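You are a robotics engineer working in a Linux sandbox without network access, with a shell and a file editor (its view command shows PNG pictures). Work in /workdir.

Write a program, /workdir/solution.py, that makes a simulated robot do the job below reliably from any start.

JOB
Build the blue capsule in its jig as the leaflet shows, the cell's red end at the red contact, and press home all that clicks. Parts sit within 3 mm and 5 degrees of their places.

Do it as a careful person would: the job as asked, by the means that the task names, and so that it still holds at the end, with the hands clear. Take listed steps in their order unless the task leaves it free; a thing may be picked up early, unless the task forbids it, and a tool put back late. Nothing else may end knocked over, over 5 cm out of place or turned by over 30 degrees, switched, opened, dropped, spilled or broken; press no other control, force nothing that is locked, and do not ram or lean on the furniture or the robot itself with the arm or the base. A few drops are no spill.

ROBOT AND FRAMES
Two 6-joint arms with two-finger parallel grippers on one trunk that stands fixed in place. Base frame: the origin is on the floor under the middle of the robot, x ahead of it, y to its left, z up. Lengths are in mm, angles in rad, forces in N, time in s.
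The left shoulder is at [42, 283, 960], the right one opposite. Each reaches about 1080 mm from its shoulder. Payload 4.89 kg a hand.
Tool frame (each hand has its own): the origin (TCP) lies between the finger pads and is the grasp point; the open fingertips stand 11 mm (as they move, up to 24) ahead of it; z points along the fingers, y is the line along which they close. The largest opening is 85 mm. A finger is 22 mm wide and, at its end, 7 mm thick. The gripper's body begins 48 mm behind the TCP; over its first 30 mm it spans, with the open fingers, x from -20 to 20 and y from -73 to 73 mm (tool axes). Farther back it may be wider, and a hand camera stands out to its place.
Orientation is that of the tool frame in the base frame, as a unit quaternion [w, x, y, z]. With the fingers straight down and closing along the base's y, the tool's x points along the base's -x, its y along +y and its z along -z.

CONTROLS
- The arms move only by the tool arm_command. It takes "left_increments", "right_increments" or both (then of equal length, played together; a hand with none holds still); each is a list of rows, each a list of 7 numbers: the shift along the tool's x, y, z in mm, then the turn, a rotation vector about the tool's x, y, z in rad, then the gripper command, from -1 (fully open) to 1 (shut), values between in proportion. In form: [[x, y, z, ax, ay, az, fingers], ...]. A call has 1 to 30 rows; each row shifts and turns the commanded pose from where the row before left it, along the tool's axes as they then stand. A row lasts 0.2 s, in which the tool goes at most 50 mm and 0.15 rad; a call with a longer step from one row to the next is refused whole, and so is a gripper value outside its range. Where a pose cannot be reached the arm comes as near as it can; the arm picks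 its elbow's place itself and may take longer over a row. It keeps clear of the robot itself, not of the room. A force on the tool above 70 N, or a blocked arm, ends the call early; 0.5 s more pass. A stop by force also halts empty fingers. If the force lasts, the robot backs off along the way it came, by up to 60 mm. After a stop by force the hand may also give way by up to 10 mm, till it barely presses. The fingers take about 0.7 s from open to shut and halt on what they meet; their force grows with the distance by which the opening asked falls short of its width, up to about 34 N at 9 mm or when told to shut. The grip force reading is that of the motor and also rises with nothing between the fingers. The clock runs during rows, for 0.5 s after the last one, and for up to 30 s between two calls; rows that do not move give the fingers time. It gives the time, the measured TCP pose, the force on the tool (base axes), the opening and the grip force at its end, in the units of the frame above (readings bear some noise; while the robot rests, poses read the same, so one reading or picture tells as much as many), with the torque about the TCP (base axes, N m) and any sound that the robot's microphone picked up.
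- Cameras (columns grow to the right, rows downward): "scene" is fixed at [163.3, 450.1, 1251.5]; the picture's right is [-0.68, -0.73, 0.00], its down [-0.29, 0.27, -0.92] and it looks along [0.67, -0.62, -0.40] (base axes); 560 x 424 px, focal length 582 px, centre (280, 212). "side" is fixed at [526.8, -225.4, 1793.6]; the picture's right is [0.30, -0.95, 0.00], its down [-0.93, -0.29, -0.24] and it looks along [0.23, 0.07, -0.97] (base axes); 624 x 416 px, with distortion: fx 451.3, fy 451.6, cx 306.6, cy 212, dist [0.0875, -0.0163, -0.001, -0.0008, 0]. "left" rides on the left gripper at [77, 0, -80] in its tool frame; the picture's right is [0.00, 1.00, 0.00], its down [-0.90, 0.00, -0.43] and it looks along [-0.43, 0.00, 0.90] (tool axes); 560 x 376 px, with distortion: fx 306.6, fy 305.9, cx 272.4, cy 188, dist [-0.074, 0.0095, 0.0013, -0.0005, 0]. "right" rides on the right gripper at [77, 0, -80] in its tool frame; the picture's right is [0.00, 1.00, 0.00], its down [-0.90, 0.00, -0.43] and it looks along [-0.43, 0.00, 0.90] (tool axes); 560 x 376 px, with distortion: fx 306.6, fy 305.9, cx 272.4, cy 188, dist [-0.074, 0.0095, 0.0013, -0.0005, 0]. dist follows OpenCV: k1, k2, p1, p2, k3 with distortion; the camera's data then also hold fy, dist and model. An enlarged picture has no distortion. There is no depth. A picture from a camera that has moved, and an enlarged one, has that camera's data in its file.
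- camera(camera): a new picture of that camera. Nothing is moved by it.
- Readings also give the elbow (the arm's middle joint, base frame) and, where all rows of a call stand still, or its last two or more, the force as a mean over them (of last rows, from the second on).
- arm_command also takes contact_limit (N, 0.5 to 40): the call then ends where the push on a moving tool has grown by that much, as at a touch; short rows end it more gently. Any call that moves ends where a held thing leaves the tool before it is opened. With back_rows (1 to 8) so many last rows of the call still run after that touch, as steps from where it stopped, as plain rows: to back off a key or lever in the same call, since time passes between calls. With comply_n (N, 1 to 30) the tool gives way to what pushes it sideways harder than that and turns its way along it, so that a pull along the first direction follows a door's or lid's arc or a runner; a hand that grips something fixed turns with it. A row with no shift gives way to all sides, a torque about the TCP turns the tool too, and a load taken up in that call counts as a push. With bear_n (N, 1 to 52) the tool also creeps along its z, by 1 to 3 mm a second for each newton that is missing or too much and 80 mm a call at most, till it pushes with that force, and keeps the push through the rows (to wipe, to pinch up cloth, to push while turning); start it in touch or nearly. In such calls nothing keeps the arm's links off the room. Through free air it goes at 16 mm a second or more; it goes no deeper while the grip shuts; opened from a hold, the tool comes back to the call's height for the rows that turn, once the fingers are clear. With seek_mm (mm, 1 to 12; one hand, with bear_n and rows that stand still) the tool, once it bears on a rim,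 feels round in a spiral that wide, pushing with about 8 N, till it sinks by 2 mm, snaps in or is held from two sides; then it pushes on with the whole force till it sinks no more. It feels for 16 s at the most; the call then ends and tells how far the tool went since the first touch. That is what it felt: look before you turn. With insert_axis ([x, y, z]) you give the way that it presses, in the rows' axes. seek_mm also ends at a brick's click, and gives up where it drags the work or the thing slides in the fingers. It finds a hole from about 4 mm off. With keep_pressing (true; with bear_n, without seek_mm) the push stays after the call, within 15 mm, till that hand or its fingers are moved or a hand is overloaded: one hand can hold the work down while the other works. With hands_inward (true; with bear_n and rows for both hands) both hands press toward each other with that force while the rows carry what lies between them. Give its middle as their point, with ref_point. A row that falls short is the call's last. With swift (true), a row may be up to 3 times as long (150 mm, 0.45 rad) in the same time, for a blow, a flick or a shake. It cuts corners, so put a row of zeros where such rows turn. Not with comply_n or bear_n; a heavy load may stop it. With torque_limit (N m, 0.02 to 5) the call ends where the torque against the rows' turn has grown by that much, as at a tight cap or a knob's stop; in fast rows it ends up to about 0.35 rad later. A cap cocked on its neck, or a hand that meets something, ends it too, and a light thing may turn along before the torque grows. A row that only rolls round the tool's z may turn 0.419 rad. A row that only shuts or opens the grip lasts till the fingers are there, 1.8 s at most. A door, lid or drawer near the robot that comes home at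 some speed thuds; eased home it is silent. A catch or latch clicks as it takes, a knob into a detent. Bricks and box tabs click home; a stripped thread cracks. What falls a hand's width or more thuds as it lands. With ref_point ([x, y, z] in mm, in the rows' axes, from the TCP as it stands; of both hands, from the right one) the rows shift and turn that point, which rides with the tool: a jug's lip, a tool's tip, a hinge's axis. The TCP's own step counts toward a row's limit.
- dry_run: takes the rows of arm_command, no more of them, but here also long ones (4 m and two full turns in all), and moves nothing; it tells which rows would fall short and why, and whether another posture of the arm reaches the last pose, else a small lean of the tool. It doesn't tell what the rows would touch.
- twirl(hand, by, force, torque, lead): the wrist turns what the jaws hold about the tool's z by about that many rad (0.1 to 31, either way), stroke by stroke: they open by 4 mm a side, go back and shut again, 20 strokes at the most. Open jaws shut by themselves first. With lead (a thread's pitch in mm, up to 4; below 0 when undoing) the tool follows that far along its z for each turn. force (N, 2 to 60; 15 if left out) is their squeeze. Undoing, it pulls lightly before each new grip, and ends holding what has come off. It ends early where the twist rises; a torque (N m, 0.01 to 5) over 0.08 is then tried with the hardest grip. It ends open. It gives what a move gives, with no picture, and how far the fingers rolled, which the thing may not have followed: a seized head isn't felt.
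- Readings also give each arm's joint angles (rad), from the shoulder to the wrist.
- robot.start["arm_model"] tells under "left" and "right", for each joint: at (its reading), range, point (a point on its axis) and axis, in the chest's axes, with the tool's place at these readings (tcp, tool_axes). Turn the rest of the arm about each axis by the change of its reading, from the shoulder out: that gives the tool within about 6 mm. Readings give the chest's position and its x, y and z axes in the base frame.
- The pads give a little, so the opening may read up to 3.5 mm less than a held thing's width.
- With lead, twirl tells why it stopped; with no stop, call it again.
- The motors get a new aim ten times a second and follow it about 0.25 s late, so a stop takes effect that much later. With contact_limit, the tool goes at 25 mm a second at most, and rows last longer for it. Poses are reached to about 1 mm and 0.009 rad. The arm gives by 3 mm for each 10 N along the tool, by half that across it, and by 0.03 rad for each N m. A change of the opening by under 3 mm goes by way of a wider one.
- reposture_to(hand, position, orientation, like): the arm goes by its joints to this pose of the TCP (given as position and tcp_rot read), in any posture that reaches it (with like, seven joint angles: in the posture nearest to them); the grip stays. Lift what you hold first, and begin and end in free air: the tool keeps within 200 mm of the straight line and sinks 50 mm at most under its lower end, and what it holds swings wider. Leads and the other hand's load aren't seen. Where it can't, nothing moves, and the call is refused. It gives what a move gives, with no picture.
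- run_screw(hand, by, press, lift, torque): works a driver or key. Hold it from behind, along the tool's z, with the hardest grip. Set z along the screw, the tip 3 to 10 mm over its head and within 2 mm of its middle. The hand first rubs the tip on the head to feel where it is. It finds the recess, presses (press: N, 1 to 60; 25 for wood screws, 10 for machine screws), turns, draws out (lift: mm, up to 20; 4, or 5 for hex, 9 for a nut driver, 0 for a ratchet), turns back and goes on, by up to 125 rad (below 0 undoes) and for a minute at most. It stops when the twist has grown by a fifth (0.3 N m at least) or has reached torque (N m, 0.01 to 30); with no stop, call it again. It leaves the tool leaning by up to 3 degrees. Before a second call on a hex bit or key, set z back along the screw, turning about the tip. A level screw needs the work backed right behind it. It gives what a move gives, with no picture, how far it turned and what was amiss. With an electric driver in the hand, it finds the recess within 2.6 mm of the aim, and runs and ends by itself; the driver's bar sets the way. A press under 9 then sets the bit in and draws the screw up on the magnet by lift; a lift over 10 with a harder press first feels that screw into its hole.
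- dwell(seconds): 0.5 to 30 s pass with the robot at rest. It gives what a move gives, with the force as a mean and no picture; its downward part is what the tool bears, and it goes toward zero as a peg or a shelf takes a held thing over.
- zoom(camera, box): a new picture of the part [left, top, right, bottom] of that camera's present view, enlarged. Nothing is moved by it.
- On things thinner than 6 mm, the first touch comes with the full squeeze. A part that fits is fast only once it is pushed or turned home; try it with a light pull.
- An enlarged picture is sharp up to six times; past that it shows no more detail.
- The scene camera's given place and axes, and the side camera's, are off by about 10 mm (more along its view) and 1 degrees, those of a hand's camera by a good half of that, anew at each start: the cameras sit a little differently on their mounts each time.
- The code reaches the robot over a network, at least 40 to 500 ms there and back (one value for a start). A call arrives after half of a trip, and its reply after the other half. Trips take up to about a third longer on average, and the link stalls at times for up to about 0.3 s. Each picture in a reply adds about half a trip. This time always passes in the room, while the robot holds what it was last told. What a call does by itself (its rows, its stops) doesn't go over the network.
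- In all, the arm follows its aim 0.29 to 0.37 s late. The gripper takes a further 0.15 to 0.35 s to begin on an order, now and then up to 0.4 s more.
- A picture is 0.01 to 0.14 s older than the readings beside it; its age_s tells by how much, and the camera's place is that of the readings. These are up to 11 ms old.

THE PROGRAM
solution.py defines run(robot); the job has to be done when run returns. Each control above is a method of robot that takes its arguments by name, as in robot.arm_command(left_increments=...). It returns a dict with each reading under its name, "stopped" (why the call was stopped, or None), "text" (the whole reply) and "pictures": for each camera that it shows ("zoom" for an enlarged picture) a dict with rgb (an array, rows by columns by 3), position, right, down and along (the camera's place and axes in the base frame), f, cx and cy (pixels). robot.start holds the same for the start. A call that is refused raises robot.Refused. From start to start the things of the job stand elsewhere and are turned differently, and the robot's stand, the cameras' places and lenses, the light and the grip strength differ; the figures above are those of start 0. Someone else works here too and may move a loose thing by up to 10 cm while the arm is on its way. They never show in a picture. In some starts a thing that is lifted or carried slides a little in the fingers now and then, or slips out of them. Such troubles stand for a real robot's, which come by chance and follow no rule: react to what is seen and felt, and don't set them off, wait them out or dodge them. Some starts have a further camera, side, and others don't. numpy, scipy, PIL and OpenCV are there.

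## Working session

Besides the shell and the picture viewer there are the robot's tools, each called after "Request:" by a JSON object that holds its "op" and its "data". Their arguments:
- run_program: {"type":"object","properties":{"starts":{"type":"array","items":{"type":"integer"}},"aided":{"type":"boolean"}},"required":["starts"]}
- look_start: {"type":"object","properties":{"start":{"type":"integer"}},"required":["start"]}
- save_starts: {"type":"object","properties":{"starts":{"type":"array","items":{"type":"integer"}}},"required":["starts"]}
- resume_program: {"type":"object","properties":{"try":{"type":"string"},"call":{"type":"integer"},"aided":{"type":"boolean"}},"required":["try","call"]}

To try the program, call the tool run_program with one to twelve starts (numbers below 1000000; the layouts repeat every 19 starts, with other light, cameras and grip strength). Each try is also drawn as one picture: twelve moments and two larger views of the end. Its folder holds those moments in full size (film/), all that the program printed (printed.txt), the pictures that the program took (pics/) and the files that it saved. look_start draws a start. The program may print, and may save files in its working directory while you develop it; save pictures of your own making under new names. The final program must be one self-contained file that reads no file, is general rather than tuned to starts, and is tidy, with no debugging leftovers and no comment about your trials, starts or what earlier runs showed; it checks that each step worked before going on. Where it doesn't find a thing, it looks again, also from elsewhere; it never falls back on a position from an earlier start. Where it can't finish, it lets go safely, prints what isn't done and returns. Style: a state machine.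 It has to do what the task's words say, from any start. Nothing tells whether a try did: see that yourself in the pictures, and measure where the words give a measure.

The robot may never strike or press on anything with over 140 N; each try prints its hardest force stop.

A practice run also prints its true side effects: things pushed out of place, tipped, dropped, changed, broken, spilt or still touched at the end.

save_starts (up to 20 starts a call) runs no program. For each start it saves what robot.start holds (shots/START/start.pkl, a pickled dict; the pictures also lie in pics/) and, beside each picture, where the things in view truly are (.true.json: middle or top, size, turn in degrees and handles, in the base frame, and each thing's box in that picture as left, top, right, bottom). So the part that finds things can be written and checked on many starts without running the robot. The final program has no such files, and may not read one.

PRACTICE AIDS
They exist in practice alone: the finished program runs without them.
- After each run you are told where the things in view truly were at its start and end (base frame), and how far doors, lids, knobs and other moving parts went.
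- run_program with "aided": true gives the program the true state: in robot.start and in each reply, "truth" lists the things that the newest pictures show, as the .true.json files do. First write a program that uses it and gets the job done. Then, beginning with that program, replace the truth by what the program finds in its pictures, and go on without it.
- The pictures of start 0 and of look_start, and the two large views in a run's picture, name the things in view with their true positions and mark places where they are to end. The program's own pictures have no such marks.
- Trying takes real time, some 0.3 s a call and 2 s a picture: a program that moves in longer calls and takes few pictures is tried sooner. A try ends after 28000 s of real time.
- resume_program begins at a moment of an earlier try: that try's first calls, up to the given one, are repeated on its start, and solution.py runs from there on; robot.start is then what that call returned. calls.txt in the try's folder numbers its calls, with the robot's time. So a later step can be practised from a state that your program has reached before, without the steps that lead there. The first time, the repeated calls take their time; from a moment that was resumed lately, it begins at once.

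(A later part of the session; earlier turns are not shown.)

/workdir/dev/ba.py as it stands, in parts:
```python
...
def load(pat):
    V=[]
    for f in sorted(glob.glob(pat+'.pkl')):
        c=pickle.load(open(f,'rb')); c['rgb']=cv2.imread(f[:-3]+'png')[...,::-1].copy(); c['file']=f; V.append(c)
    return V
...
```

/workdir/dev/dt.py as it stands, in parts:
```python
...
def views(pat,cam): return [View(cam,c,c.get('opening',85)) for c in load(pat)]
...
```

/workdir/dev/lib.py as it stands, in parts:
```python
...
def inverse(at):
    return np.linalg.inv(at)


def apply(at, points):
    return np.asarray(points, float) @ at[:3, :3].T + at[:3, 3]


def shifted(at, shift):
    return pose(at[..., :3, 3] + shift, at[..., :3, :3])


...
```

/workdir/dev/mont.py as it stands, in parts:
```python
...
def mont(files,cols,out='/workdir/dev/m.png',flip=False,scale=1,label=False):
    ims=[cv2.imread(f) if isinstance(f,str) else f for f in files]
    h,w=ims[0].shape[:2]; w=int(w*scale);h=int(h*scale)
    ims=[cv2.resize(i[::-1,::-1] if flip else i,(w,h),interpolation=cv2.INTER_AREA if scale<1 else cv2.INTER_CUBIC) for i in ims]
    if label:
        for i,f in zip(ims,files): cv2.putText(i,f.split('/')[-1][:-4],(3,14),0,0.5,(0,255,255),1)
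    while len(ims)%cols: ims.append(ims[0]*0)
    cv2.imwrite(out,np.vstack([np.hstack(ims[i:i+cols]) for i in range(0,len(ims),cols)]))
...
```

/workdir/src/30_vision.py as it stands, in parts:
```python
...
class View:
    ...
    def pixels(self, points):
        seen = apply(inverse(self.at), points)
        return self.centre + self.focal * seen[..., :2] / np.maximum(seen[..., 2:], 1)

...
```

```bash
cd /workdir && cat src/30_vision.py src/40_arm.py
```

```text
# ---------------------------------------------------------------------------- pictures

CAMERA_MOUNT = pose([77, 0, -80], axes_from([-0.9027, 0, -0.4302], [-0.4302, 0, 0.9027]))


class Camera:
    """A hand camera. Its error is how it truly sits on its mount, found by calibration."""

    def __init__(self, picture):
        self.size = np.array(picture["rgb"].shape[1::-1], float)
        self.focal = picture["f"]
        self.centre = np.array([picture["cx"], picture["cy"]])
        self.bulge = np.asarray(picture.get("dist", (0, 0)))[:2]
        self.error = pose()
        self.scale = 1.0
        self.table_colour = np.array([180.0, 175.0, 135.0])

    @staticmethod
    def tool_pose(picture):
        given = pose(picture["position"], axes_from(picture["down"], picture["along"]))
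        return given @ inverse(CAMERA_MOUNT)

    @property
    def mount(self):
        return CAMERA_MOUNT @ self.error

    def box(self, tool, point, span):
        if point is None:
            return [0, 0, *map(float, self.size)]
        seen = apply(inverse(tool @ self.mount), point)
        ray = seen[:2] / seen[2]
        ray = ray * (1 + self.bulge[0] * (ray @ ray) + self.bulge[1] * (ray @ ray) ** 2)
        half = self.size / 2 * np.clip(span * self.focal / seen[2] / self.size[1], 1 / 6, 1)
        middle = np.clip(self.centre + self.focal * ray, half, self.size - half)
        return [float(v) for v in np.r_[np.maximum(middle - half, 0),
                                        np.minimum(middle + half, self.size)]]


def likeness(tones, paint):
    """From 0 to 1: how well these tones fit a paint, or an array of paints."""
    mean, spread = np.array(list(PAINTS.values()), np.float32).transpose(1, 0, 2)
    off = (tones - mean[paint]) / spread[paint]
    return 1 / (1 + (dot(off, off) / 10) ** 3)


class View:
    """One undistorted picture of a hand camera, with the hand's pose and opening."""

    def __init__(self, camera, picture, opening):
        self.camera, self.picture, self.opening = camera, picture, opening
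        self.tool = camera.tool_pose(picture)
        self.image = cv2.GaussianBlur(picture["rgb"].astype(np.float32), (0, 0), 0.7)
        self.size = np.array(self.image.shape[1::-1])
        self.centre = np.array([picture["cx"], picture["cy"]]) - 0.5
        self.screens = np.zeros((0, 3, 3))

    @property
    def at(self):
        return self.tool @ self.camera.mount

    @property
    def eye(self):
        return self.at[:3, 3]

    @property
    def focal(self):
        return self.picture["f"] * self.camera.scale

    def pixels(self, points):
        seen = apply(inverse(self.at), points)
        return self.centre + self.focal * seen[..., :2] / np.maximum(seen[..., 2:], 1)

    def rays(self, pixels):
        flat = (np.asarray(pixels, float) - self.centre) / self.focal
        return unit(np.concatenate([flat, np.ones_like(flat[..., :1])], -1)) @ self.at[:3, :3].T

    def on_level(self, pixels, height):
        rays = self.rays(pixels)
        return self.eye + rays * (height - self.eye[2]) / np.minimum(rays[..., 2:], -1e-3)

    def inside(self, pixels, border=3):
        return ((pixels > border) & (pixels < self.size - 1 - border)).all(-1)

    def shows(self, points):
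        """Which points lie in the picture with nothing known in front of them."""
        return self.inside(self.pixels(points)) & ~hidden(points - self.eye, self.screens - self.eye, 1.0)

    def colours(self, pixels):
        return cv2.remap(self.image, pixels.astype(np.float32), None, cv2.INTER_LINEAR,
                         borderMode=cv2.BORDER_REPLICATE)

    def tones(self, colours):
        logs = np.log((colours / self.camera.table_colour.astype(np.float32) + 0.08) / 1.08)
        return logs @ np.array([[1 / 3, 1, 0], [1 / 3, -1, -1], [1 / 3, 0, 1]], np.float32)


# ----------------------------------------------------------------------------- fitting

class Trace:
    """A shape's visible edges in one view, each matched with an edge of the picture."""

    def __init__(self, shape, view, at, most=320):
        self.shape, self.view = shape, view
        index, shown = shape.edges_from(apply(inverse(at), view.eye), most)
        clear = view.shows(apply(at, shape.edge_points[index]))
        self.share = clear.mean() if len(clear) else 0.0
        self.index, self.shown = index[clear], shown[clear]
        self.points = shape.edge_points[self.index]
        self.paints = np.where(self.shown, shape.edge_paints[self.index], PAINT["any"])
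        self.plain = np.where(self.shown.all(1) & ~shape.painted[self.index], 0.3, 1.0)
        self.slip = np.zeros(2)

    def match(self, at, reach):
        """Seeks the best edge up to reach mm to either side of each sample."""
        view, points = self.view, apply(at, self.points)
        pixels = view.pixels(points)
        along = unit(view.pixels(points + 0.1 * self.shape.tangents[self.index] @ at[:3, :3].T) - pixels)
        self.across = along[:, ::-1] * [-1, 1]
        pixels += self.slip
        self.per_mm = view.focal / length(points.mean(0) - view.eye)
        self.reach = max(reach * self.per_mm, 2.0)
        steps = np.arange(-int(self.reach) - 4, int(self.reach) + 5)
        lines = pixels[:, None] + steps[:, None] * self.across[:, None]
        colours = sum(view.colours(lines + side * along[:, None]) for side in (-1.5, 0, 1.5)) / 3
        tones = view.tones(colours)
        light = (colours / 255) ** 2
        slope = length(light[:, 2:] - light[:, :-2])
        before, here, after = slope[:, 1:-3], slope[:, 2:-2], slope[:, 3:-1]
        change = length((tones[:, 4:-2] - tones[:, 2:-4]) * np.float32([1, 1.5, 1.5])) ** 2
        score = change / (change + 0.05 ** 2) * (0.6 + 0.4 * change / (change + 0.25 ** 2))
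        score *= (here >= before) & (here > after)
        for side, (own, other) in enumerate(((np.s_[:, :-6], np.s_[:, 6:]), (np.s_[:, 6:], np.s_[:, :-6]))):
            fits = likeness(tones, self.paints[:, side, None])
            rim = (self.paints[:, side] != PAINT["any"]) & ~self.shown[:, 1 - side]
            score *= (0.1 + 0.9 * fits[own]) * (1 - 0.3 * fits[other] * rim[:, None])
        best = np.argmax(score * np.exp(-(steps[3:-3] / self.reach) ** 2), 1)
        row = np.arange(len(best))
        before, here, after = before[row, best], here[row, best], after[row, best]
        self.offset = steps[3:-3][best] + np.clip(
            (after - before) / np.maximum(4 * here - 2 * before - 2 * after, 1e-6), -0.5, 0.5)
        self.found = pixels + self.offset[:, None] * self.across
        self.score = score[row, best]

    def equations(self, at, pivot):
        """Misses in pixels, their weights, and their slopes by the pose and by the camera."""
        view, camera = self.view, self.view.at
        points = apply(at, self.points)
        seen = apply(inverse(camera), points)
        flat = view.focal * seen[:, :2] / seen[:, 2:]
        miss = dot(flat + view.centre - self.found, self.across)
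        slope = np.c_[self.across * view.focal, -dot(flat, self.across)] / seen[:, 2:]
        outer = slope @ camera[:3, :3].T
        weight = self.plain * self.score / (1 + ((miss + self.across @ self.slip) / (0.35 * self.reach)) ** 2)
        return (miss, weight, np.c_[outer, np.cross(points - pivot, outer)],
                np.c_[-slope, -np.cross(seen, slope), dot(flat, self.across)])

    def support(self):
        """The share of the edges that the picture bears out."""
        near = np.abs(self.offset) < max(1.2, 0.35 * self.per_mm)
        return np.average(near * np.minimum(self.score / 0.2, 1), weights=self.plain)


def nudged(at, step, pivot):
    return pose(pivot + step[:3], turn(step[3:6])) @ pose(-pivot) @ at


def traces_of(shape, views, at, most=320):
    traces = [Trace(shape, view, at, most) for view in views]
    return [trace for trace in traces if len(trace.index) >= 8]


def refine(shape, views, at, reaches=(3, 2, 1.2, 0.7, 0.4), loose=(20, 20, 20, 1, 1, 1), cameras=()):
    """Fits a pose, and the errors of these cameras, to the pictures' edges.

    loose tells how far the pose may be off. Gives the pose and the share of edges found.
    """
    first, traces = at, []
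    for number, reach in enumerate(reaches):
        if number % 2 == 0 and (number + 1 < len(reaches) or not traces):
            traces = traces_of(shape, views, at, 600 if cameras else 320)
        if not traces:
            return at, 0.0
        for trace in traces:
            trace.match(at, reach)
        for _ in range(3):
            pivot = apply(at, shape.middle)
            gone = [pivot - apply(first, shape.middle), rotvec(at[:3, :3] @ first[:3, :3].T)]
            spread = [loose]
            for camera in cameras:
                gone += [camera.error[:3, 3], rotvec(camera.error[:3, :3]), [camera.scale - 1]]
                spread.append([5, 5, 10, 0.01, 0.01, 0.01, SCALE_SPREAD])
            normal = np.diag(1 / np.concatenate(spread) ** 2)
            pull, slips = normal @ np.concatenate(gone), []
            for trace in traces:
                miss, weight, by_pose, by_camera = trace.equations(at, pivot)
                slopes = np.hstack([by_pose] + [by_camera * (camera is trace.view.camera) for camera in cameras])
                # Each picture as a whole may slip a little, as the arm is not quite stiff.
                terms = np.c_[slopes, miss, trace.across]
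                sums = terms.T @ (terms * weight[:, None]) / trace.reach ** 2
                slips.append(np.linalg.solve(sums[-2:, -2:] + np.eye(2) / (VIEW_SLIP * trace.view.focal) ** 2,
                                             sums[-2:, :-2]))
                sums = sums[:-2, :-2] - sums[:-2, -2:] @ slips[-1]
                normal += sums[:-1, :-1]
                pull += sums[:-1, -1]
            step = -np.linalg.solve(normal, pull)
            for trace, slip in zip(traces, slips):
                trace.slip = -slip @ np.r_[step, 1]
            at = nudged(at, step, pivot)
            for camera, own in zip(cameras, step[6:].reshape(-1, 7)):
                camera.error = camera.error @ pose(own[:3], turn(own[3:6]))
                camera.scale *= 1 + own[6]
    for trace in traces:
        trace.match(at, 0.5)
    return at, float(np.average([trace.support() for trace in traces], weights=[trace.share for trace in traces]))


SCALE_SPREAD = 1e-5
VIEW_SLIP = 0.0006
# -------------------------------------------------------------------------------- arms

UPPER_ARM, FOREARM, WRIST_OFFSET, WRIST_LINK, TOOL_LENGTH = 425.0, 392.0, 134.0, 100.0, 242.0
ROLL_LIMIT = 2.98
FULL_OPENING = 85.0
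FINGERS_DOWN = axes_from(Y, -Z)


class Trouble(Exception):
    """A step did not work as it should; the job may try it again."""


def tip_length(opening):
    """How far the fingertips stand ahead of the TCP: they swing on an arc."""
    return np.sqrt(57.15 ** 2 - (opening / 2 - 5.9) ** 2) - 32.8


class Arm:
    """One arm with its gripper and camera: kinematics and plain moves."""

    def __init__(self, robot, name):
        self.robot, self.name = robot, name
        start = robot.start
        self.base = np.add(start["chest position"], start["arm_model"][name]["point"][0])
        self.mirror = np.array([1, 1 if name == "right" else -1, 1.0])
        picture = start["pictures"].get(name) or robot.camera(camera=name)["pictures"][name]
        self.camera = Camera(picture)
        self.bias = self.camera.tool_pose(picture)[:3, 3] - start[name + "_position"]
        self.note(start)
        self.aim = self.at.copy()
        self.asked_opening = FULL_OPENING

    def note(self, reply):
        w, x, y, z = reply[self.name + "_tcp_rot"]
        self.at = pose(reply[self.name + "_position"] + self.bias,
                       Rotation.from_quat([x, y, z, w]).as_matrix())
        self.opening = reply[self.name + "_width"]
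        self.force = np.array(reply[self.name + "_wrist_force"])
        self.reply = reply

    def own_side(self, at):
        """Poses seen from the first joint, mirrored so that both arms look alike."""
        return ((at[..., :3, 3] - self.base) * self.mirror,
                at[..., :3, :3] * np.outer(self.mirror, self.mirror))

    def angles(self, at):
        """The arm's swivel and the wrist's pitch, bend and roll for these tool poses."""
        place, axes = self.own_side(at)
        centre = place - TOOL_LENGTH * axes[..., 2]
        swivel = azimuth_of(centre) - np.arcsin(
            WRIST_OFFSET / np.maximum(length(centre[..., :2]), WRIST_OFFSET))
        axes = turn(-swivel[..., None] * Z) @ axes
        pitch = np.arctan2(-axes[..., 0, 2], -axes[..., 2, 2])
        bend = np.arcsin(np.clip(axes[..., 1, 2], -1, 1))
        roll = np.arctan2(axes[..., 1, 0], axes[..., 1, 1])
        return swivel, pitch, bend, roll

    def compose(self, position, pitch, bend, roll):
        """The tool poses at these places with these wrist angles."""
        place = (position - self.base) * self.mirror
        swivel = azimuth_of(place) - np.arcsin(np.clip(
            (WRIST_OFFSET + TOOL_LENGTH * np.sin(bend)) / length(place[..., :2]), -1, 1))
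        axes = (turn(swivel[..., None] * Z) @ turn(pitch[..., None] * Y)
                @ turn(bend[..., None] * X) @ FINGERS_DOWN @ turn(roll[..., None] * Z))
        return pose(position, axes * np.outer(self.mirror, self.mirror))

    def wrist_joints(self, at):
        """Centres and axes of the three wrist joints."""
        swivel, pitch, _, _ = self.angles(at)
        across = direction(swivel + np.pi / 2) * self.mirror
        ahead = direction(swivel, np.pi / 2 + pitch) * self.mirror
        along = at[..., :3, 2]
        third = at[..., :3, 3] - TOOL_LENGTH * along
        second = third - WRIST_LINK * ahead
        return (second - 127 * across, across), (second, ahead), (third, along)

    def spare_reach(self, at):
        """How far the arm could still stretch at these poses; below 0 where it can't be."""
        _, pitch, bend, roll = self.angles(at)
        stretch = length(self.wrist_joints(at)[0][0] - self.base)
        easy = ((np.abs(roll) < ROLL_LIMIT) & (np.abs(bend) < 1.15) & (pitch > -1.7)
                & (pitch < 1.2) & (stretch > 380))
        return np.where(easy, UPPER_ARM + FOREARM - 4 - stretch, -1000)

    def balls(self, at):
        """Centres of balls of 45 mm radius that cover the wrist and the forearm."""
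        joints = self.wrist_joints(at)
        centres = [centre + step * axis for centre, axis in joints for step in (-25, 15, 55)]
        wrist, across = joints[0]
        span = wrist - self.base
        stretch = length(span)[..., None]
        part = (UPPER_ARM ** 2 - FOREARM ** 2 + stretch ** 2) / (2 * stretch)
        rise = np.sqrt(np.maximum(UPPER_ARM ** 2 - part ** 2, 0)) * self.mirror[1]
        elbow = self.base + unit(span) * part + unit(np.cross(span, across)) * rise
        centres += [wrist + (elbow - wrist) * share for share in np.linspace(0.15, 1, 6)]
        centres += [at[..., :3, 3] - back * at[..., :3, 2] for back in (150, 125)]
        return np.stack(centres, -2)

    def path(self, start, goal, step=40.0):
        """Poses along a straight line, with the wrist's joints turning evenly."""
        first, last = np.array(self.angles(start)[1:]), np.array(self.angles(goal)[1:])
        shift = goal[:3, 3] - start[:3, 3]
        for count in itertools.count(max(1, int(np.ceil(length(shift) / step)))):
            share = np.linspace(0, 1, count + 1)[:, None]
            poses = self.compose(start[:3, 3] + share * shift, *(first + share * (last - first)).T)
            turns = rotvec(poses[:-1, :3, :3].transpose(0, 2, 1) @ poses[1:, :3, :3])
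            if length(turns).max() < 0.145 or count > 200:
                return list(poses[1:])

    def follow(self, poses, opening=None, **options):
        """Goes through the poses, a row each. Tells whether the way was cut short."""
        if opening is not None:
            self.asked_opening = float(np.clip(opening, 0, FULL_OPENING))
        fingers = 1 - 2 * self.asked_opening / FULL_OPENING
        for first in range(0, len(poses), 30):
            rows, began = [], self.aim
            for goal in poses[first:first + 30]:
                step = inverse(self.aim) @ goal
                rows.append([*map(float, step[:3, 3]), *map(float, rotvec(step[:3, :3])), fingers])
                self.aim = goal
            self.note(self.robot.arm_command(**{self.name + "_increments": rows}, **options))
            if self.reply["stopped"]:
                way = unit(self.aim[:3, 3] - began[:3, 3])
                on_line = shifted(began, way * (way @ (self.at[:3, 3] - began[:3, 3])))
                straight = length(on_line[:3, 3] - self.at[:3, 3]) < 3 and "contact_limit" in options
                self.aim = on_line if straight else self.at.copy()
                return True
        return False

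    def settle(self):
        """In free air the tool stands where it was told to, but for a little scatter."""
        error = self.at[:3, 3] - self.aim[:3, 3]
        twist = rotvec(self.at[:3, :3] @ self.aim[:3, :3].T)
        gain = np.where(np.abs(error) > 1.8, 0.9, 0.25)
        twist_gain = 0.9 if length(twist) > 0.02 else 0.3
        self.aim = pose(self.aim[:3, 3] + gain * error, turn(twist_gain * twist) @ self.aim[:3, :3])

    def move(self, *goals, opening=None, step=40.0):
        """Goes through free air by way of these poses, and eases into the last."""
        poses = [self.aim]
        for goal in goals:
            poses += self.path(poses[-1], goal, step)
        last = inverse(poses[-2]) @ poses[-1]
        if length(last[:3, 3]) > 8 or length(rotvec(last[:3, :3])) > 0.03:
            poses.insert(-1, poses[-2] @ pose(0.8 * last[:3, 3], turn(0.8 * rotvec(last[:3, :3]))))
        if self.follow(poses[1:], opening):
            raise Trouble(f"the {self.name} arm was stopped: {self.reply['stopped']}")
        self.settle()
        if length(self.at[:3, 3] - poses[-1][:3, 3]) > 12:
            raise Trouble(f"the {self.name} arm fell short of its goal")

    def feel(self, shift, limit, step=2.0):
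        """Goes straight on till something pushes back this hard. Tells whether it did."""
        count = int(np.clip(np.ceil(length(shift) / step), 1, 30))
        poses = [shifted(self.aim, shift * share) for share in np.arange(1, count + 1) / count]
        return self.follow(poses, contact_limit=limit)

    def set_fingers(self, opening):
        self.follow([self.aim], opening)

    def look(self, point=None, span=None):
        """A picture of what lies round a point, span mm high; or of the camera's whole view."""
        box = self.camera.box(self.at, point, span)
        picture = self.robot.zoom(camera=self.name, box=box)["pictures"]["zoom"]
        return View(self.camera, picture, self.opening)
```

```bash
cd /workdir && cat dev/fit_shell.py dev/fit_parts.py dev/dt.py dev/truth.py dev/mont.py dev/ba.py
```

```text
from dt import *
def shell(hx,hy,cr,wall,rz,fl,px,pr,pz,bore,ch,xa,xb,py,qr,qz,peg,pegz,tipz,s1,o1,i1,z1,s2,o2,i2,z2,cx,cxi,cxt,cw,cz,czk,jaw,jawo,jawz,bed,tx,tz):
    F=loft('blue',[(0,hx-8,hy-8,cr-8),(1.1,hx-4,hy-4,cr-4),(4,hx-1.1,hy-1.1,cr-1.1),(8,hx,hy,cr),(rz,hx,hy,cr),(rz,hx-wall,hy-wall,cr-wall),(8,hx-wall,hy-wall,cr-wall),(5.1,hx-3,hy-3,cr-3),(3,hx-5.1,hy-5.1,cr-5.1),(fl,hx-8,hy-8,cr-8)])
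    for s in (-1,1):
        F+=lathe('blue',[(fl,pr),(pz-.4,pr),(pz,pr-.4),(pz,ch),(pz-1.2,bore),(pz-12,bore)],s*px)
        for x in (xa,xb):
            F+=lathe('blue',[(fl,qr),(qz,qr)],x,s*py)
            F+=box('blue',x,s*(jaw+jawo)/2,3,(jawo-jaw)/2,fl,jawz)
        for t in (-1,1): F+=box('blue',s*tx,t*25.3,4.5,1,18,tz)
    for x in (xa,xb):
        F+=lathe('blue',[(qz,peg),(pegz,peg),(tipz,.6)],x,-py)
        F+=box('blue',x,0,3,jaw-.01,fl,bed)
    F+=lathe('blue',[(fl,o1),(z1,o1),(z1,i1+.8),(z1-.8,i1),(fl,i1)],s1,closed=False)+lathe('blue',[(fl,o2),(z2,o2),(z2,i2+.8),(z2-.8,i2),(fl,i2)],s2,closed=False)
    F+=box('red',(cx+cxi)/2,0,(cx-cxi)/2,cw,fl,czk)+box('red',(cx+cxt)/2,0,(cx-cxt)/2,cw,czk+.01,cz)
    return F
par=dict(hx=100,hy=29,cr=24,wall=2.2,rz=26,fl=2.2,px=74,pr=5.5,pz=46.6,bore=2.7,ch=3.9,xa=-52.2,xb=3.8,py=15.5,qr=3,qz=26.5,peg=1.6,pegz=30,tipz=32.4,s1=29,o1=12.9,i1=11.3,z1=13,s2=52,o2=8.9,i2=7.3,z2=13,cx=11.4,cxi=9,cxt=10.6,cw=5,cz=24,czk=20,jaw=9.3,jawo=12,jawz=20,bed=5,tx=66,tz=32)
if __name__=='__main__':
    cam=newcam(); cam.error=pose([-4.74,-3.21,5.55],turn([-.0047,.0119,-.0084]))
    V=views('runs/008_start0/calr*',cam)+views('runs/008_start0/lower*',cam)+views('runs/006_start0/zr??',cam)
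    at=pose([808,-145,748],turn(-Z*np.pi/2)); S=Shape(shell(**par))
    for it in range(3):
        t=time.time(); at,s=refine(S,V,at,(2,1,.7,.5,.3) if it==0 else (.5,.3,.3),cameras=[cam]); print(pstr(at),s,cstr(cam),time.time()-t)
        st=[[V[9:36],at]]; S=fitdims(shell,par,st,[k for k in par if k not in('rz',)],reaches=(1.2,.8,.5) if it==0 else (.5,.3,.3)); at=st[0][1]
    lib.SCALE_SPREAD=.005
    at2,s=refine(S,V,at,(.5,.3,.3),cameras=[cam]); print(pstr(at2),s,cstr(cam))
    mont([draw(V[9+i],[(S,at2)],1.5,.6) for i in (3,4,12,22)],2)
from dt import *
C=pickle.load(open('dev/cal.pkl','rb'))
def buffer(r,h,c,bo,bi,bd): return lathe('black',[(h/2,bi),(bd,bi),(0,bo),(0,r-c),(c,r),(h-c,r),(h,r-c),(h,bo),(h-bd,bi),(h/2,bi)],closed=False)
def sensor(r,h,c,cz,cb,d,dz): return lathe('brass',[(0,r-cb),(cb,r),(h-cz,r),(h,r-c)])+patch('black',0,0,h+dz,d)
def cart(r,h,c,cb,a,b): return lathe('white',[(0,r-cb),(cb,r),(a,r,'orange'),(b,r,'white'),(h-c,r),(h,r-c)])
def cell(r,h,c,a,d): return lathe('green',[(0,r-c),(c,r),(a,r,'red'),(h-c,r,'green'),(h,r-c)])+patch('steel',0,0,h,d)
def beeper(r,h,a,c,d,l,lx): return lathe('black',[(a,r-.3),(a+.3,r),(h-c,r),(h,r-c)])+patch('steel',0,0,h,d)+sum([lathe('steel',[(0,.3),(1.5,l),(a,l)],s*lx) for s in(-1,1)],[])
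def pin(r,h,a,c,cb,s,t): return lathe('grey',[(0,s-t),(t,s),(a,s),(a,r-cb),(a+cb,r),(h-c,r),(h,r-c)])
def bung(r,h,a,c,cb,s,t,tz): return lathe('black',[(0,s-t),(tz,s),(a,s),(a,r-cb),(a+cb,r),(h-c,r),(h,r-c)])
def radio(hx,hy,a,h,bx,by,bw,bl,lw,lt):
    F=loft('red',[(a,hx-.3,hy-.3,0),(a+.3,hx,hy,0),(h-.3,hx,hy,0),(h,hx-.3,hy-.3,0)]) if 0 else box('red',0,0,hx,hy,a,h)
    return F+patch('white',0,by,h,bx,bw)+loft('steel',[(0,lw-1.3,.2,0),(1.4,lw,lt,0),(a,lw,lt,0)],pose([bl,0,0]))+loft('steel',[(0,.2,lw-1.3,0),(1.4,lt,lw,0),(a,lt,lw,0)],pose([-bl,0,0]))
def board(hx,hy,t,h1,h2,hyy,hr,cx,chx,chy,cz,rx,rhx,rhy,rz,bx,by,bh,bz):
    return box('green',0,0,hx,hy,0,t)+patch('any',h1,hyy,t,hr)+patch('any',h2,hyy,t,hr)+box('steel',cx,0,chx,chy,t,cz)+box('white',rx,0,rhx,rhy,t,rz)+box('white',bx,by,bh,bh,t,bz)
def upper(hx,hy,cr,h,f,px,pr,br,bx):
    R=[(0,hx,hy,cr)]+[(h-f+f*np.sin(a),*(np.array([hx,hy,cr])-f*(1-np.cos(a)))) for a in np.linspace(0,np.pi/2,5)]
    return loft('blue',R)+patch('any',px,0,h,pr)+patch('any',-px,0,h,pr)+patch('any',bx,0,h,br)
M={'rubber_buffer':(buffer,dict(r=11.5,h=36,c=.5,bo=7.4,bi=5.9,bd=1.5)),
'brass_sensor':(sensor,dict(r=11,h=34,c=1.2,cz=1.2,cb=1.2,d=6.8,dz=.05)),
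'drying_cartridge':(cart,dict(r=7,h=36,c=1,cb=1,a=11,b=23)),
'green_cell':(cell,dict(r=9.1,h=65,c=.6,a=54,d=4)),
'beeper_module':(beeper,dict(r=7,h=15.8,a=6,c=.6,d=1.3,l=.8,lx=3)),
'push_pin':(pin,dict(r=7,h=22,a=13.5,c=1,cb=.6,s=2.4,t=1)),
'rubber_bung':(bung,dict(r=9.4,h=14.3,a=6.2,c=1,cb=.3,s=5.9,t=1,tz=1.5)),
'radio_module':(radio,dict(hx=9.9,hy=7.4,a=6,h=16.4,bx=8,by=-5,bw=1,bl=5,lw=2,lt=.6)),
'logger_board':(board,dict(hx=37,hy=20,t=1.6,h1=-29,h2=27.1,hyy=-15.45,hr=1.9,cx=-23,chx=9.7,chy=8.8,cz=13.6,rx=2,rhx=10,rhy=7,rz=9.6,bx=26,by=2,bh=7,bz=9.6)),
'upper_shell':(upper,dict(hx=100,hy=28.75,cr=23.75,h=26,f=8,px=74.2,pr=3.5,br=7,bx=0))}
out={}; ims=[]
for name in (sys.argv[1:] or M):
    build,par=M[name]; S=Shape(build(**par),1); sets=[]
    for f in sorted(glob.glob(f'runs/00[89]*/{name}_??_00.pkl')):
        d=f.split('/')[1]
        if d not in C: continue
        V=views(f[:-6]+'??',C[d][0][f[-9]]); t=V[0].picture['truth']; yaw=np.radians(t['yaw']); tl=np.radians(t['tilt'])
        if name=='green_cell': Rs=[turn(Z*yaw)@turn(Y*np.pi/2)]
        elif tl==0: Rs=[turn(Z*yaw)]
        elif name=='radio_module': Rs=[turn(Z*yaw)@turn(X*tl*s) for s in(-1,1)]
        else: Rs=[turn(Z*a)@turn(X*tl) for a in around(16 if tl<3 else 1)]
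        off=C[d][1][f[-9]][:3,3]; off=(off-[8,5,48]+25)%50-25
        r=[refine(S,V[:5] if len(Rs)>2 else V,pose(t['centre']+off-R@S.middle,R),(3,2,1.5,1,.7) if tl else (1.5,1,.7,.5)) for R in Rs]
        at,s=max(r,key=lambda x:x[1]); 
        if s>.55 and not(d=='008_start15' and f[-9]=='l'): sets.append([V,at])
        else: print('drop',f,s)
    print(name,end=': '); S=fitdims(build,par,sets,reaches=(.7,.5,.4,.3,.3),spacing=.713)
    for V,at in sets: print('   ',V[0].picture['file'][9:16],pstr(at),'truth',V[0].picture['truth']['yaw'],V[0].picture['truth']['tilt'],'low %.2f'%apply(at,S.corners)[:,2].min())
    out[name]=[([v.picture['file'] for v in V],at) for V,at in sets]
    ims.append(draw(sets[0][0][3],[(S,sets[0][1])],1,.7))
if len(sys.argv)==1: pickle.dump(out,open('dev/poses.pkl','wb'))
mont(ims,5,scale=.6)
# dev tools
import sys,glob,pickle,time,builtins; sys.path.insert(0,'/workdir/dev')
import lib
from lib import *
from ba import load
from mont import mont
np.set_printoptions(suppress=True,precision=3,linewidth=200)
P0=pickle.load(open('/workdir/shots/0/start.pkl','rb'))['pictures']['right']
def newcam(): return Camera(P0)
def views(pat,cam): return [View(cam,c,c.get('opening',85)) for c in load(pat)]
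def draw(view,items,k=1,gamma=1,found=False):
    im=cv2.resize(((view.picture['rgb'][...,::-1]/255.)**gamma*255).astype('uint8'),None,fx=k,fy=k,interpolation=cv2.INTER_CUBIC)
    for shape,at in items:
        t=Trace(shape,view,at,900)
        if len(t.index)<2: continue
        t.match(at,.5)
        good=(np.abs(t.offset)<max(1.2,.35*t.per_mm))&(t.score>.1)
        for p,g in zip(view.pixels(apply(at,t.points)),good):
            cv2.circle(im,tuple((((p+.5)*k-.5)*8).astype(int)),6,(0,255,255) if g else (255,0,255),-1,cv2.LINE_AA,3)
    return im
def fitdims(build,par,sets,free=None,reaches=(1.5,1,.7,.5,.4,.3),spacing=1.013,prior=.5,fixpose=False):
    """sets: list of [views, pose]; updates par and poses"""
    free=free or list(par); p0=dict(par)
    for reach in reaches:
        S=Shape(build(**par),spacing); D=[]
        for k in free:
            for e in (1e-7,-1e-7):
                S2=Shape(build(**dict(par,**{k:par[k]+e})),spacing)
                if len(S2.edge_points)==len(S.edge_points) and abs(S2.edge_points-S.edge_points).max()<1e-5: break
            else: print('bad',k); S2=S
            D.append((S2.edge_points-S.edge_points)/e)
        D=np.array(D); n=len(free); N=n+6*len(sets)
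        H=np.diag(np.r_[np.full(n,1/prior**2),np.full(N-n,1e12 if fixpose else 1e-3)]); g=H@np.r_[[par[k]-p0[k] for k in free],np.zeros(N-n)]; sup=[];ms=[]
        for i,(vs,at) in enumerate(sets):
            for t in traces_of(S,vs,at,1500):
                for r in ((.5,.4) if reach<.8 else ()):
                    t.match(at,r); m,w,_,_=t.equations(at,at[:3,3]); A=t.across; t.slip=-np.linalg.solve(A.T@(A*w[:,None])+np.eye(2)*4,A.T@(m*w))
                t.match(at,reach); miss,w,bp,_=t.equations(at,at[:3,3]); J=np.zeros((len(miss),N))
                J[:,:n]=np.einsum('ni,kni->nk',bp[:,:3]@at[:3,:3],D[:,t.index]); J[:,n+6*i:n+6*i+6]=bp
                A=t.across; B=J.T@(A*w[:,None]); Ci=np.linalg.inv(A.T@(A*w[:,None])+np.eye(2)*4); H+=J.T@(J*w[:,None])-B@Ci@B.T; g+=J.T@(miss*w)-B@Ci@(A.T@(miss*w)); miss=miss+A@t.slip; sup.append(t.support()); ms.append(np.median(abs(miss))/t.per_mm)
        s=-np.linalg.solve(H,g)*1.2
        for k,d in zip(free,s): par[k]+=d
        for i,st in enumerate(sets): st[1]=nudged(st[1],s[n+6*i:n+6*i+6],st[1][:3,3])
    sd=np.sqrt(np.diag(np.linalg.inv(H)))
    print('support %.2f med %.3f'%(np.mean(sup),np.mean(ms)),', '.join(f'{k}={par[k]:.2f}'+('?' if e>.08 else '') for k,e in zip(free,sd)))
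    return Shape(build(**par),spacing)
def pstr(at): return f"{at[:3,3].round(2)} yaw {np.degrees(azimuth_of(at[:3,0])):.2f} tilt {np.degrees(angle_between(at[:3,2],Z)):.2f}"
def cstr(c): return f"{c.error[:3,3].round(2)} {(rotvec(c.error[:3,:3])*1000).round(1)} {c.scale:.4f}"
import json,glob,pickle
def truth(s):
    T={}
    for f in glob.glob(f'/workdir/shots/{s}/pics/*.true.json'):
        for t in json.load(open(f))['things']:
            T.setdefault((t['name'],tuple(t['centre'])),dict(t,cams=[]))['cams'].append(f.split('_')[-1].split('.')[0])
    return [T[k] for k in sorted(T)]
if __name__=='__main__':
  for s in range(19):
    d=pickle.load(open(f'/workdir/shots/{s}/start.pkl','rb'))
    print('==',s,d['left_position'],d['right_position'],d['chest position'],d['pictures']['scene']['position'])
    print('; '.join(f"{t['name']} {[int(x) for x in t['centre']]} y{t['yaw']:.0f}"+(f" t{t['tilt']}" if t['tilt'] else '')+(f" {t['size']}" if 'block' in t['name'] and s<3 else '') for t in truth(s)))
import sys,cv2,numpy as np
def mont(files,cols,out='/workdir/dev/m.png',flip=False,scale=1,label=False):
    ims=[cv2.imread(f) if isinstance(f,str) else f for f in files]
    h,w=ims[0].shape[:2]; w=int(w*scale);h=int(h*scale)
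    ims=[cv2.resize(i[::-1,::-1] if flip else i,(w,h),interpolation=cv2.INTER_AREA if scale<1 else cv2.INTER_CUBIC) for i in ims]
    if label:
        for i,f in zip(ims,files): cv2.putText(i,f.split('/')[-1][:-4],(3,14),0,0.5,(0,255,255),1)
    while len(ims)%cols: ims.append(ims[0]*0)
    cv2.imwrite(out,np.vstack([np.hstack(ims[i:i+cols]) for i in range(0,len(ims),cols)]))
if __name__=='__main__':
    o=sys.argv[1].split(',')
    mont(sys.argv[2:],int(o[0]),flip='f' in o,scale=float(o[1]),label='l' in o)
import sys,glob,pickle,cv2,numpy as np
from scipy.optimize import least_squares
from scipy.spatial.transform import Rotation as Rot
np.set_printoptions(suppress=True,precision=4,linewidth=200)
def load(pat):
    V=[]
    for f in sorted(glob.glob(pat+'.pkl')):
        c=pickle.load(open(f,'rb')); c['rgb']=cv2.imread(f[:-3]+'png')[...,::-1].copy(); c['file']=f; V.append(c)
    return V
def norm(c,uv):
    K=np.array([[c['f'],0,c['cx']],[0,c.get('fy',c['f']),c['cy']],[0,0,1]])
    return cv2.undistortPointsIter(uv.reshape(-1,1,2).astype(float),K,np.array(c.get('dist',np.zeros(5)),float),None,None,(1,30,0)).reshape(-1,2)
def ba(V,freef=True):
    sift=cv2.SIFT_create(contrastThreshold=0.02,enable_precise_upscale=True)
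    F=[]
    for c in V:
        k,d=sift.detectAndCompute(cv2.cvtColor(c['rgb'],cv2.COLOR_RGB2GRAY),None)
        sel=[i for i,x in enumerate(k) if x.size<8]
        F.append((norm(c,np.array([k[i].pt for i in sel])+0.5),d[sel]))
    I,J,A,B=[],[],[],[]
    for i in range(len(V)):
        for j in range(i):
            for m,n in cv2.BFMatcher().knnMatch(F[i][1],F[j][1],2):
                if m.distance<.7*n.distance and np.linalg.norm(V[i]['position']-V[j]['position'])>30: I.append(i);J.append(j);A.append(F[i][0][m.queryIdx]);B.append(F[j][0][m.trainIdx])
    I,J,A,B=map(np.array,(I,J,A,B))
    Rs=np.array([np.stack([c['right'],c['down'],c['along']],1) for c in V]); Ps=np.array([c['position'] for c in V]); fs=np.array([c['f'] for c in V])
    def res(x):
        R=Rs@Rot.from_rotvec(x[3:6]).as_matrix(); P=Ps+Rs@x[:3]; s=1+x[6]*freef
        a=np.einsum('nij,nj->ni',R[I],np.c_[A/s,np.ones(len(A))]); b=np.einsum('nij,nj->ni',R[J],np.c_[B/s,np.ones(len(A))])
        a/=np.linalg.norm(a,axis=1)[:,None]; b/=np.linalg.norm(b,axis=1)[:,None]
        t=P[J]-P[I]; na=np.cross(t,a); nb=np.cross(t,b)
        return s*(na*b).sum(1)/np.sqrt((na**2).sum(1)/fs[J]**2+(nb**2).sum(1)/fs[I]**2)
    x=np.zeros(7); L=np.array([25,25,25,.04,.04,.04,.03])
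    for sc in (5,2,1,.3):
        r=least_squares(res,x,loss='cauchy',f_scale=sc,x_scale=[1,1,1,.003,.003,.003,.003],bounds=(-L,L)); x=r.x
    e=res(x); inl=abs(e)<1
    sd=np.sqrt(np.diag(np.linalg.pinv(r.jac.T@r.jac)))*e[inl].std()
    print(len(e),inl.sum(),'rms',e[inl].std().round(3),'med',np.median(abs(e[inl])).round(3),x,sd)
    return x
if __name__=='__main__':
  for s in (0,2,4):
    for h in 'rl':
        for k in 'cz':
            print(s,h,k,end=' '); ba(load(f'runs/006_start{s}/{k}{h}??'))
```

```bash
cd /workdir && cat dev/collect1.py; ls runs/008_start0 | head -100; ls runs/009_start18 | tr '\n' ' '
```

```text
import pickle
def dump(name,v,**kw):
    cv2.imwrite(name+'.png',v.picture['rgb'][...,::-1])
    pickle.dump(dict({k:x for k,x in v.picture.items() if k!='rgb'},opening=v.opening,**kw),open(name+'.pkl','wb'))
def viewpose(arm,P,az,sl,dist,minz=815,roll_near=None):
    # camera at P+dist*direction, any roll / offset in the picture
    roll,ou,ov=grid(around(24),[-.4,0,.4],[-.4,-.2,0,.15])
    ray=-direction(az,sl)
    A=axes_from(np.cross(ray,X+.1*Y),ray)@turn(roll[:,None]*Z)@turn(np.stack([ov,-ou,0*ou],1))
    T=pose(P-ray*dist,A)@inverse(CAMERA_MOUNT)
    B=arm.balls(T)
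    low=np.minimum((T[:,:3,:3]@np.array([[11,55,15],[-11,55,15],[11,-55,15],[-11,-55,15],[100,0,-70]]).T)[:,2].min(1)+T[:,2,3],B[...,2].min(1)-45)
    ok=(arm.spare_reach(T)>5)&(low>minz)&(T[:,0,3]<XMAX)
    a=np.array(arm.angles(T)[1:]).T; a0=np.array(arm.angles(arm.aim)[1:])
    cost=length(a-a0)*.3+np.abs(ou)+np.abs(ov)*.5+angle_between(T[:,:3,2],-Z)
    if roll_near is not None: cost+=3*np.abs(a[:,2]-roll_near)
    if not ok.any(): return None
    return T[np.argmin(np.where(ok,cost,1e9))]
def go(arm,T):
    ps=np.array(arm.path(arm.aim,T))
    low=np.minimum((ps[:,:3,:3]@np.array([[11,55,15],[-11,55,15],[11,-55,15],[-11,-55,15],[100,0,-70]]).T)[:,2].min(1)+ps[:,2,3],arm.balls(ps)[...,2].min(1)-45).min()
    up=max(0,815-low)
    try: arm.move(*([shifted(arm.aim,Z*up),shifted(T,Z*up)] if up>3 else []),T)
    except Trouble as e: print(e)
    arm.follow([arm.aim])
def run(robot):
    global XMAX
    R,L=Arm(robot,'right'),Arm(robot,'left')
    tr=robot.start['truth']
    J=[t for t in tr if t['name']=='lower shell']
    J=np.array(J[0]['centre']) if J else np.array([858,-95,771.])
    XMAX=J[0]+150
    key=int([t for t in tr if t['name']=='green cell'][0]['centre'][0])
    park={R:pose([480,-470,1050],FINGERS_DOWN),L:pose([480,470,1050],FINGERS_DOWN)}
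    L.move(park[L]); R.move(park[R])
    want={799:['rubber buffer','logger board','green cell','lower shell'],698:['radio module','brass sensor','rubber bung','logger board','beeper module'],700:['brass sensor','push pin','rubber bung','radio module','green cell'],790:['rubber bung','beeper module','drying cartridge','brass sensor','rubber buffer'],687:['radio module','drying cartridge','upper shell','beeper module','push pin'],848:['upper shell','gripper']}
    want=want[min(want,key=lambda k:abs(k-key))]
    for arm in (R,L):
        h=arm.name[0]; n=0
        todo=[t for t in tr if t['name'] in want and (length(np.array(t['centre'])-R.base)<length(np.array(t['centre'])-L.base)+80)==(arm is R)]
        if not todo and 'gripper' not in want: continue
        a0=azimuth_of(arm.base-J)
        for i,(az,sl,d,ro) in enumerate([(0,.3,250,0),(0,.9,280,0),(1.2,.7,280,1.3),(.5,.5,260,2.6),(0,.6,420,2),(-1.2,.7,280,-1),(-.5,.5,260,-2.5),(3,.2,250,-2.8),(0,.8,300,-2.8)]):
            T=viewpose(arm,J,a0+az,sl,d,roll_near=ro)
            if T is None: continue
            go(arm,T); dump(f'cal{h}{i}',arm.look(J,190),truth=J)
        for k,t in enumerate(todo):
            P=np.array(t['centre']); big=max(t['size'])>100
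            for i,(az,sl) in enumerate([(0,.05),(0,.6),(0,1.25),(1.0,1.15),(1.6,.7),(2.6,.45),(-2.4,.45),(-1.6,.7),(-1.0,1.15)]):
                for d in (210,260,330):
                    T=viewpose(arm,P,azimuth_of(arm.base-P)+az,sl,d)
                    if T is not None: break
                if T is None: continue
                go(arm,T)
                for j,o in enumerate((-65,0,65) if big else (0,)):
                    dump(f"{t['name'].replace(' ','_')}_{h}{k}_{i}{j}",arm.look(P+o*direction(np.radians(t['yaw'])),85 if big else length(np.array(t['size']))*1.05+8),truth=t)
        arm.move(shifted(arm.aim,[-60,0,60]),park[arm])
    if 'gripper' in want:
        P=np.array([680,-120,1020.])
        R.move(pose(P,FINGERS_DOWN))
        T=viewpose(L,P+Z*30,2.3,1.45,330,minz=830); L.move(T)
        for j,ro in enumerate((2.3,2.3-1.57,2.3-3.14)):
            R.move(pose(P,turn(Z*ro)@FINGERS_DOWN))
            for w in (85,60,40,22,10,0) if j<2 else (22,):
                R.set_fingers(w); R.follow([R.aim]*2); own=R.look(apply(R.at,[0,0,10]),45+w*.6); dump(f'own{j}_{w:02d}',own)
                dump(f'grip{j}_{w:02d}',L.look(P+Z*35,135),tool=Camera.tool_pose(own.picture),w=R.opening)
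            dump(f'gripall{j}',L.look(P+Z*120,330),tool=Camera.tool_pose(own.picture),w=R.opening)
calls.txt
calr0.pkl
calr0.png
calr1.pkl
calr1.png
calr2.pkl
calr2.png
calr3.pkl
calr3.png
calr4.pkl
calr4.png
calr5.pkl
calr5.png
calr6.pkl
calr6.png
calr7.pkl
calr7.png
calr8.pkl
calr8.png
film
film.png
green_cell_r3_00.pkl
green_cell_r3_00.png
green_cell_r3_10.pkl
green_cell_r3_10.png
green_cell_r3_20.pkl
green_cell_r3_20.png
green_cell_r3_30.pkl
green_cell_r3_30.png
green_cell_r3_40.pkl
green_cell_r3_40.png
green_cell_r3_50.pkl
green_cell_r3_50.png
green_cell_r3_60.pkl
green_cell_r3_60.png
green_cell_r3_70.pkl
green_cell_r3_70.png
green_cell_r3_80.pkl
green_cell_r3_80.png
logger_board_r2_00.pkl
logger_board_r2_00.png
logger_board_r2_10.pkl
logger_board_r2_10.png
logger_board_r2_20.pkl
logger_board_r2_20.png
logger_board_r2_30.pkl
logger_board_r2_30.png
logger_board_r2_40.pkl
logger_board_r2_40.png
logger_board_r2_50.pkl
logger_board_r2_50.png
logger_board_r2_60.pkl
logger_board_r2_60.png
logger_board_r2_70.pkl
logger_board_r2_70.png
logger_board_r2_80.pkl
logger_board_r2_80.png
lower_shell_r4_00.pkl
lower_shell_r4_00.png
lower_shell_r4_01.pkl
lower_shell_r4_01.png
lower_shell_r4_02.pkl
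lower_shell_r4_02.png
lower_shell_r4_10.pkl
lower_shell_r4_10.png
lower_shell_r4_11.pkl
lower_shell_r4_11.png
lower_shell_r4_12.pkl
lower_shell_r4_12.png
lower_shell_r4_20.pkl
lower_shell_r4_20.png
lower_shell_r4_21.pkl
lower_shell_r4_21.png
lower_shell_r4_22.pkl
lower_shell_r4_22.png
lower_shell_r4_30.pkl
lower_shell_r4_30.png
lower_shell_r4_31.pkl
lower_shell_r4_31.png
lower_shell_r4_32.pkl
lower_shell_r4_32.png
lower_shell_r4_40.pkl
lower_shell_r4_40.png
lower_shell_r4_41.pkl
lower_shell_r4_41.png
lower_shell_r4_42.pkl
lower_shell_r4_42.png
lower_shell_r4_50.pkl
lower_shell_r4_50.png
lower_shell_r4_51.pkl
lower_shell_r4_51.png
lower_shell_r4_52.pkl
lower_shell_r4_52.png
lower_shell_r4_60.pkl
lower_shell_r4_60.png
lower_shell_r4_61.pkl
lower_shell_r4_61.png
lower_shell_r4_62.pkl
lower_shell_r4_62.png
lower_shell_r4_70.pkl
call0.pkl call0.png call1.pkl call1.png call2.pkl call2.png call3.pkl call3.png call4.pkl call4.png call5.pkl call5.png call6.pkl call6.png call7.pkl call7.png call8.pkl call8.png calls.txt calr0.pkl calr0.png calr1.pkl calr1.png calr2.pkl calr2.png calr3.pkl calr3.png calr4.pkl calr4.png calr5.pkl calr5.png calr6.pkl calr6.png calr7.pkl calr7.png calr8.pkl calr8.png film film.png grip0_00.pkl grip0_00.png grip0_10.pkl grip0_10.png grip0_22.pkl grip0_22.png grip0_40.pkl grip0_40.png grip0_60.pkl grip0_60.png grip0_85.pkl grip0_85.png grip1_00.pkl grip1_00.png grip1_10.pkl grip1_10.png grip1_22.pkl grip1_22.png grip1_40.pkl grip1_40.png grip1_60.pkl grip1_60.png grip1_85.pkl grip1_85.png grip2_22.pkl grip2_22.png gripall0.pkl gripall0.png gripall1.pkl gripall1.png gripall2.pkl gripall2.png own0_00.pkl own0_00.png own0_10.pkl own0_10.png own0_22.pkl own0_22.png own0_40.pkl own0_40.png own0_60.pkl own0_60.png own0_85.pkl own0_85.png own1_00.pkl own1_00.png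 own1_10.pkl own1_10.png own1_22.pkl own1_22.png own1_40.pkl own1_40.png own1_60.pkl own1_60.png own1_85.pkl own1_85.png own2_22.pkl own2_22.png pics printed.txt solution.py upper_shell_r0_00.pkl upper_shell_r0_00.png upper_shell_r0_01.pkl upper_shell_r0_01.png upper_shell_r0_02.pkl upper_shell_r0_02.png upper_shell_r0_10.pkl upper_shell_r0_10.png upper_shell_r0_11.pkl upper_shell_r0_11.png upper_shell_r0_12.pkl upper_shell_r0_12.png upper_shell_r0_30.pkl upper_shell_r0_30.png upper_shell_r0_31.pkl upper_shell_r0_31.png upper_shell_r0_32.pkl upper_shell_r0_32.png upper_shell_r0_40.pkl upper_shell_r0_40.png upper_shell_r0_41.pkl upper_shell_r0_41.png upper_shell_r0_42.pkl upper_shell_r0_42.png upper_shell_r0_50.pkl upper_shell_r0_50.png upper_shell_r0_51.pkl upper_shell_r0_51.png upper_shell_r0_52.pkl upper_shell_r0_52.png upper_shell_r0_60.pkl upper_shell_r0_60.png upper_shell_r0_61.pkl upper_shell_r0_61.png upper_shell_r0_62.pkl upper_shell_r0_62.png upper_shell_r0_70.pkl upper_shell_r0_70.png upper_shell_r0_71.pkl upper_shell_r0_71.png upper_shell_r0_72.pkl upper_shell_r0_72.png upper_shell_r0_80.pkl upper_shell_r0_80.png upper_shell_r0_81.pkl upper_shell_r0_81.png upper_shell_r0_82.pkl upper_shell_r0_82.png 
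```

View /workdir/start0/pics/000_scene.png

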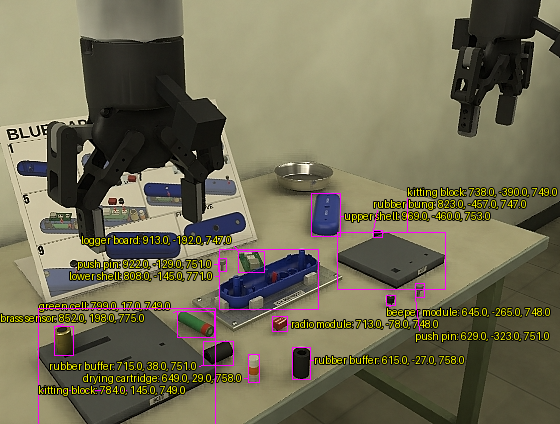

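```bash
cd /workdir && cat dev/ortho.py; cat > dev/grip_ortho.py <<'E'
from dt import *
C=pickle.load(open('dev/cal.pkl','rb'))['009_start18']
cams,sh=C
off=sh['l'][:3,3]-sh['r'][:3,3]; print(off)
ims=[]
def ort(f,plane,depth,u0,u1,v0,v1,k):
    v=views('runs/009_start18/'+f,cams['l'])[0]; T=shifted(v.picture['tool'],off)
    print(f,apply(inverse(T),v.eye),v.picture['w'])
    U,W=np.meshgrid(np.arange(u0,u1,1/k),np.arange(v0,v1,1/k))
    P=np.stack([0*U+depth,U,W],-1) if plane=='y' else np.stack([U,0*U+depth,W],-1)
    im=cv2.remap(v.picture['rgb'][...,::-1].copy(),v.pixels(apply(T,P)).astype('f4'),None,cv2.INTER_CUBIC)
    im=((im/255.)**.5*255).astype('u1')
    for u in range(u0,u1,10):
        cv2.line(im,(int((u-u0)*k),0),(int((u-u0)*k),2000),(0,200,0) if u%50 else (0,0,255),1)
    for w in range(v0,v1,10):
        cv2.line(im,(0,int((w-v0)*k)),(2000,int((w-v0)*k)),(0,200,0) if w%50 else (0,0,255),1)
    return im
ims=[ort('grip0_%02d'%w,'y',0,-80,80,-100,30,3) for w in (85,40,22,0)]+[ort('grip1_%02d'%w,'x',0,-80,80,-100,30,3) for w in (22,0)]
mont(ims,3)
ims=[ort('gripall0','y',0,-150,150,-280,30,2),ort('gripall1','x',0,-150,150,-280,30,2),ort('gripall2','y',0,-150,150,-280,30,2)]
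mont(ims,3,out='/workdir/dev/m2.png')
E
python3 dev/grip_ortho.py
```

```text
import sys; sys.path.insert(0,'/workdir/dev')
from lib import *
from ba import load
def ortho(cs,err,O,U,V,ur,vr,res,scale=1,gamma=1,step=10):
    u,v=np.meshgrid(np.arange(ur[0],ur[1],1/res),np.arange(vr[1],vr[0],-1/res))
    P=np.asarray(O)+u[...,None]*U+v[...,None]*V
    out=np.zeros(u.shape+(3,),np.uint8)
    for c in cs:
        C=pose(c['position'],axes_from(c['down'],c['along']))@err
        q=apply(inverse(C),P); x=(q[...,0]/q[...,2]*c['f']*scale+c['cx']-.5).astype('f'); y=(q[...,1]/q[...,2]*c['f']*scale+c['cy']-.5).astype('f')
        m=(x>1)&(x<c['rgb'].shape[1]-2)&(y>1)&(y<c['rgb'].shape[0]-2)
        out[m]=cv2.remap(c['rgb'],x,y,cv2.INTER_CUBIC)[m]
    out=((out[...,::-1]/255.)**gamma*255).astype('uint8').copy()
    for a in range(int(np.ceil(ur[0]/step))*step,int(ur[1]),step):
        cv2.putText(out,str(a),(int((a-ur[0])*res)-8,12),0,.4,(0,0,255),1)
        for b in range(int(np.ceil(vr[0]/step))*step,int(vr[1]),step):
            cv2.drawMarker(out,(int(round((a-ur[0])*res)),int(round((vr[1]-b)*res))),(0,255,255),cv2.MARKER_CROSS,5)
            cv2.putText(out,str(b),(0,int((vr[1]-b)*res)+4),0,.4,(0,0,255),1)
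    return out
[-0.621 -0.865 -0.134]
grip0_85 [-331.058   -3.216  -70.678] 85.2
grip0_40 [-331.059   -3.228  -70.706] 40.1
grip0_22 [-331.058   -3.216  -70.678] 21.9
grip0_00 [-331.058   -3.216  -70.678] 0.0
grip1_22 [ -3.993 331.084 -70.916] 22.4
grip1_00 [ -3.993 331.084 -70.916] 0.1
gripall0 [-331.058   -3.216  -70.678] 0.0
gripall1 [ -3.993 331.084 -70.916] 0.1
gripall2 [331.113   3.384 -71.357] 22.0
```

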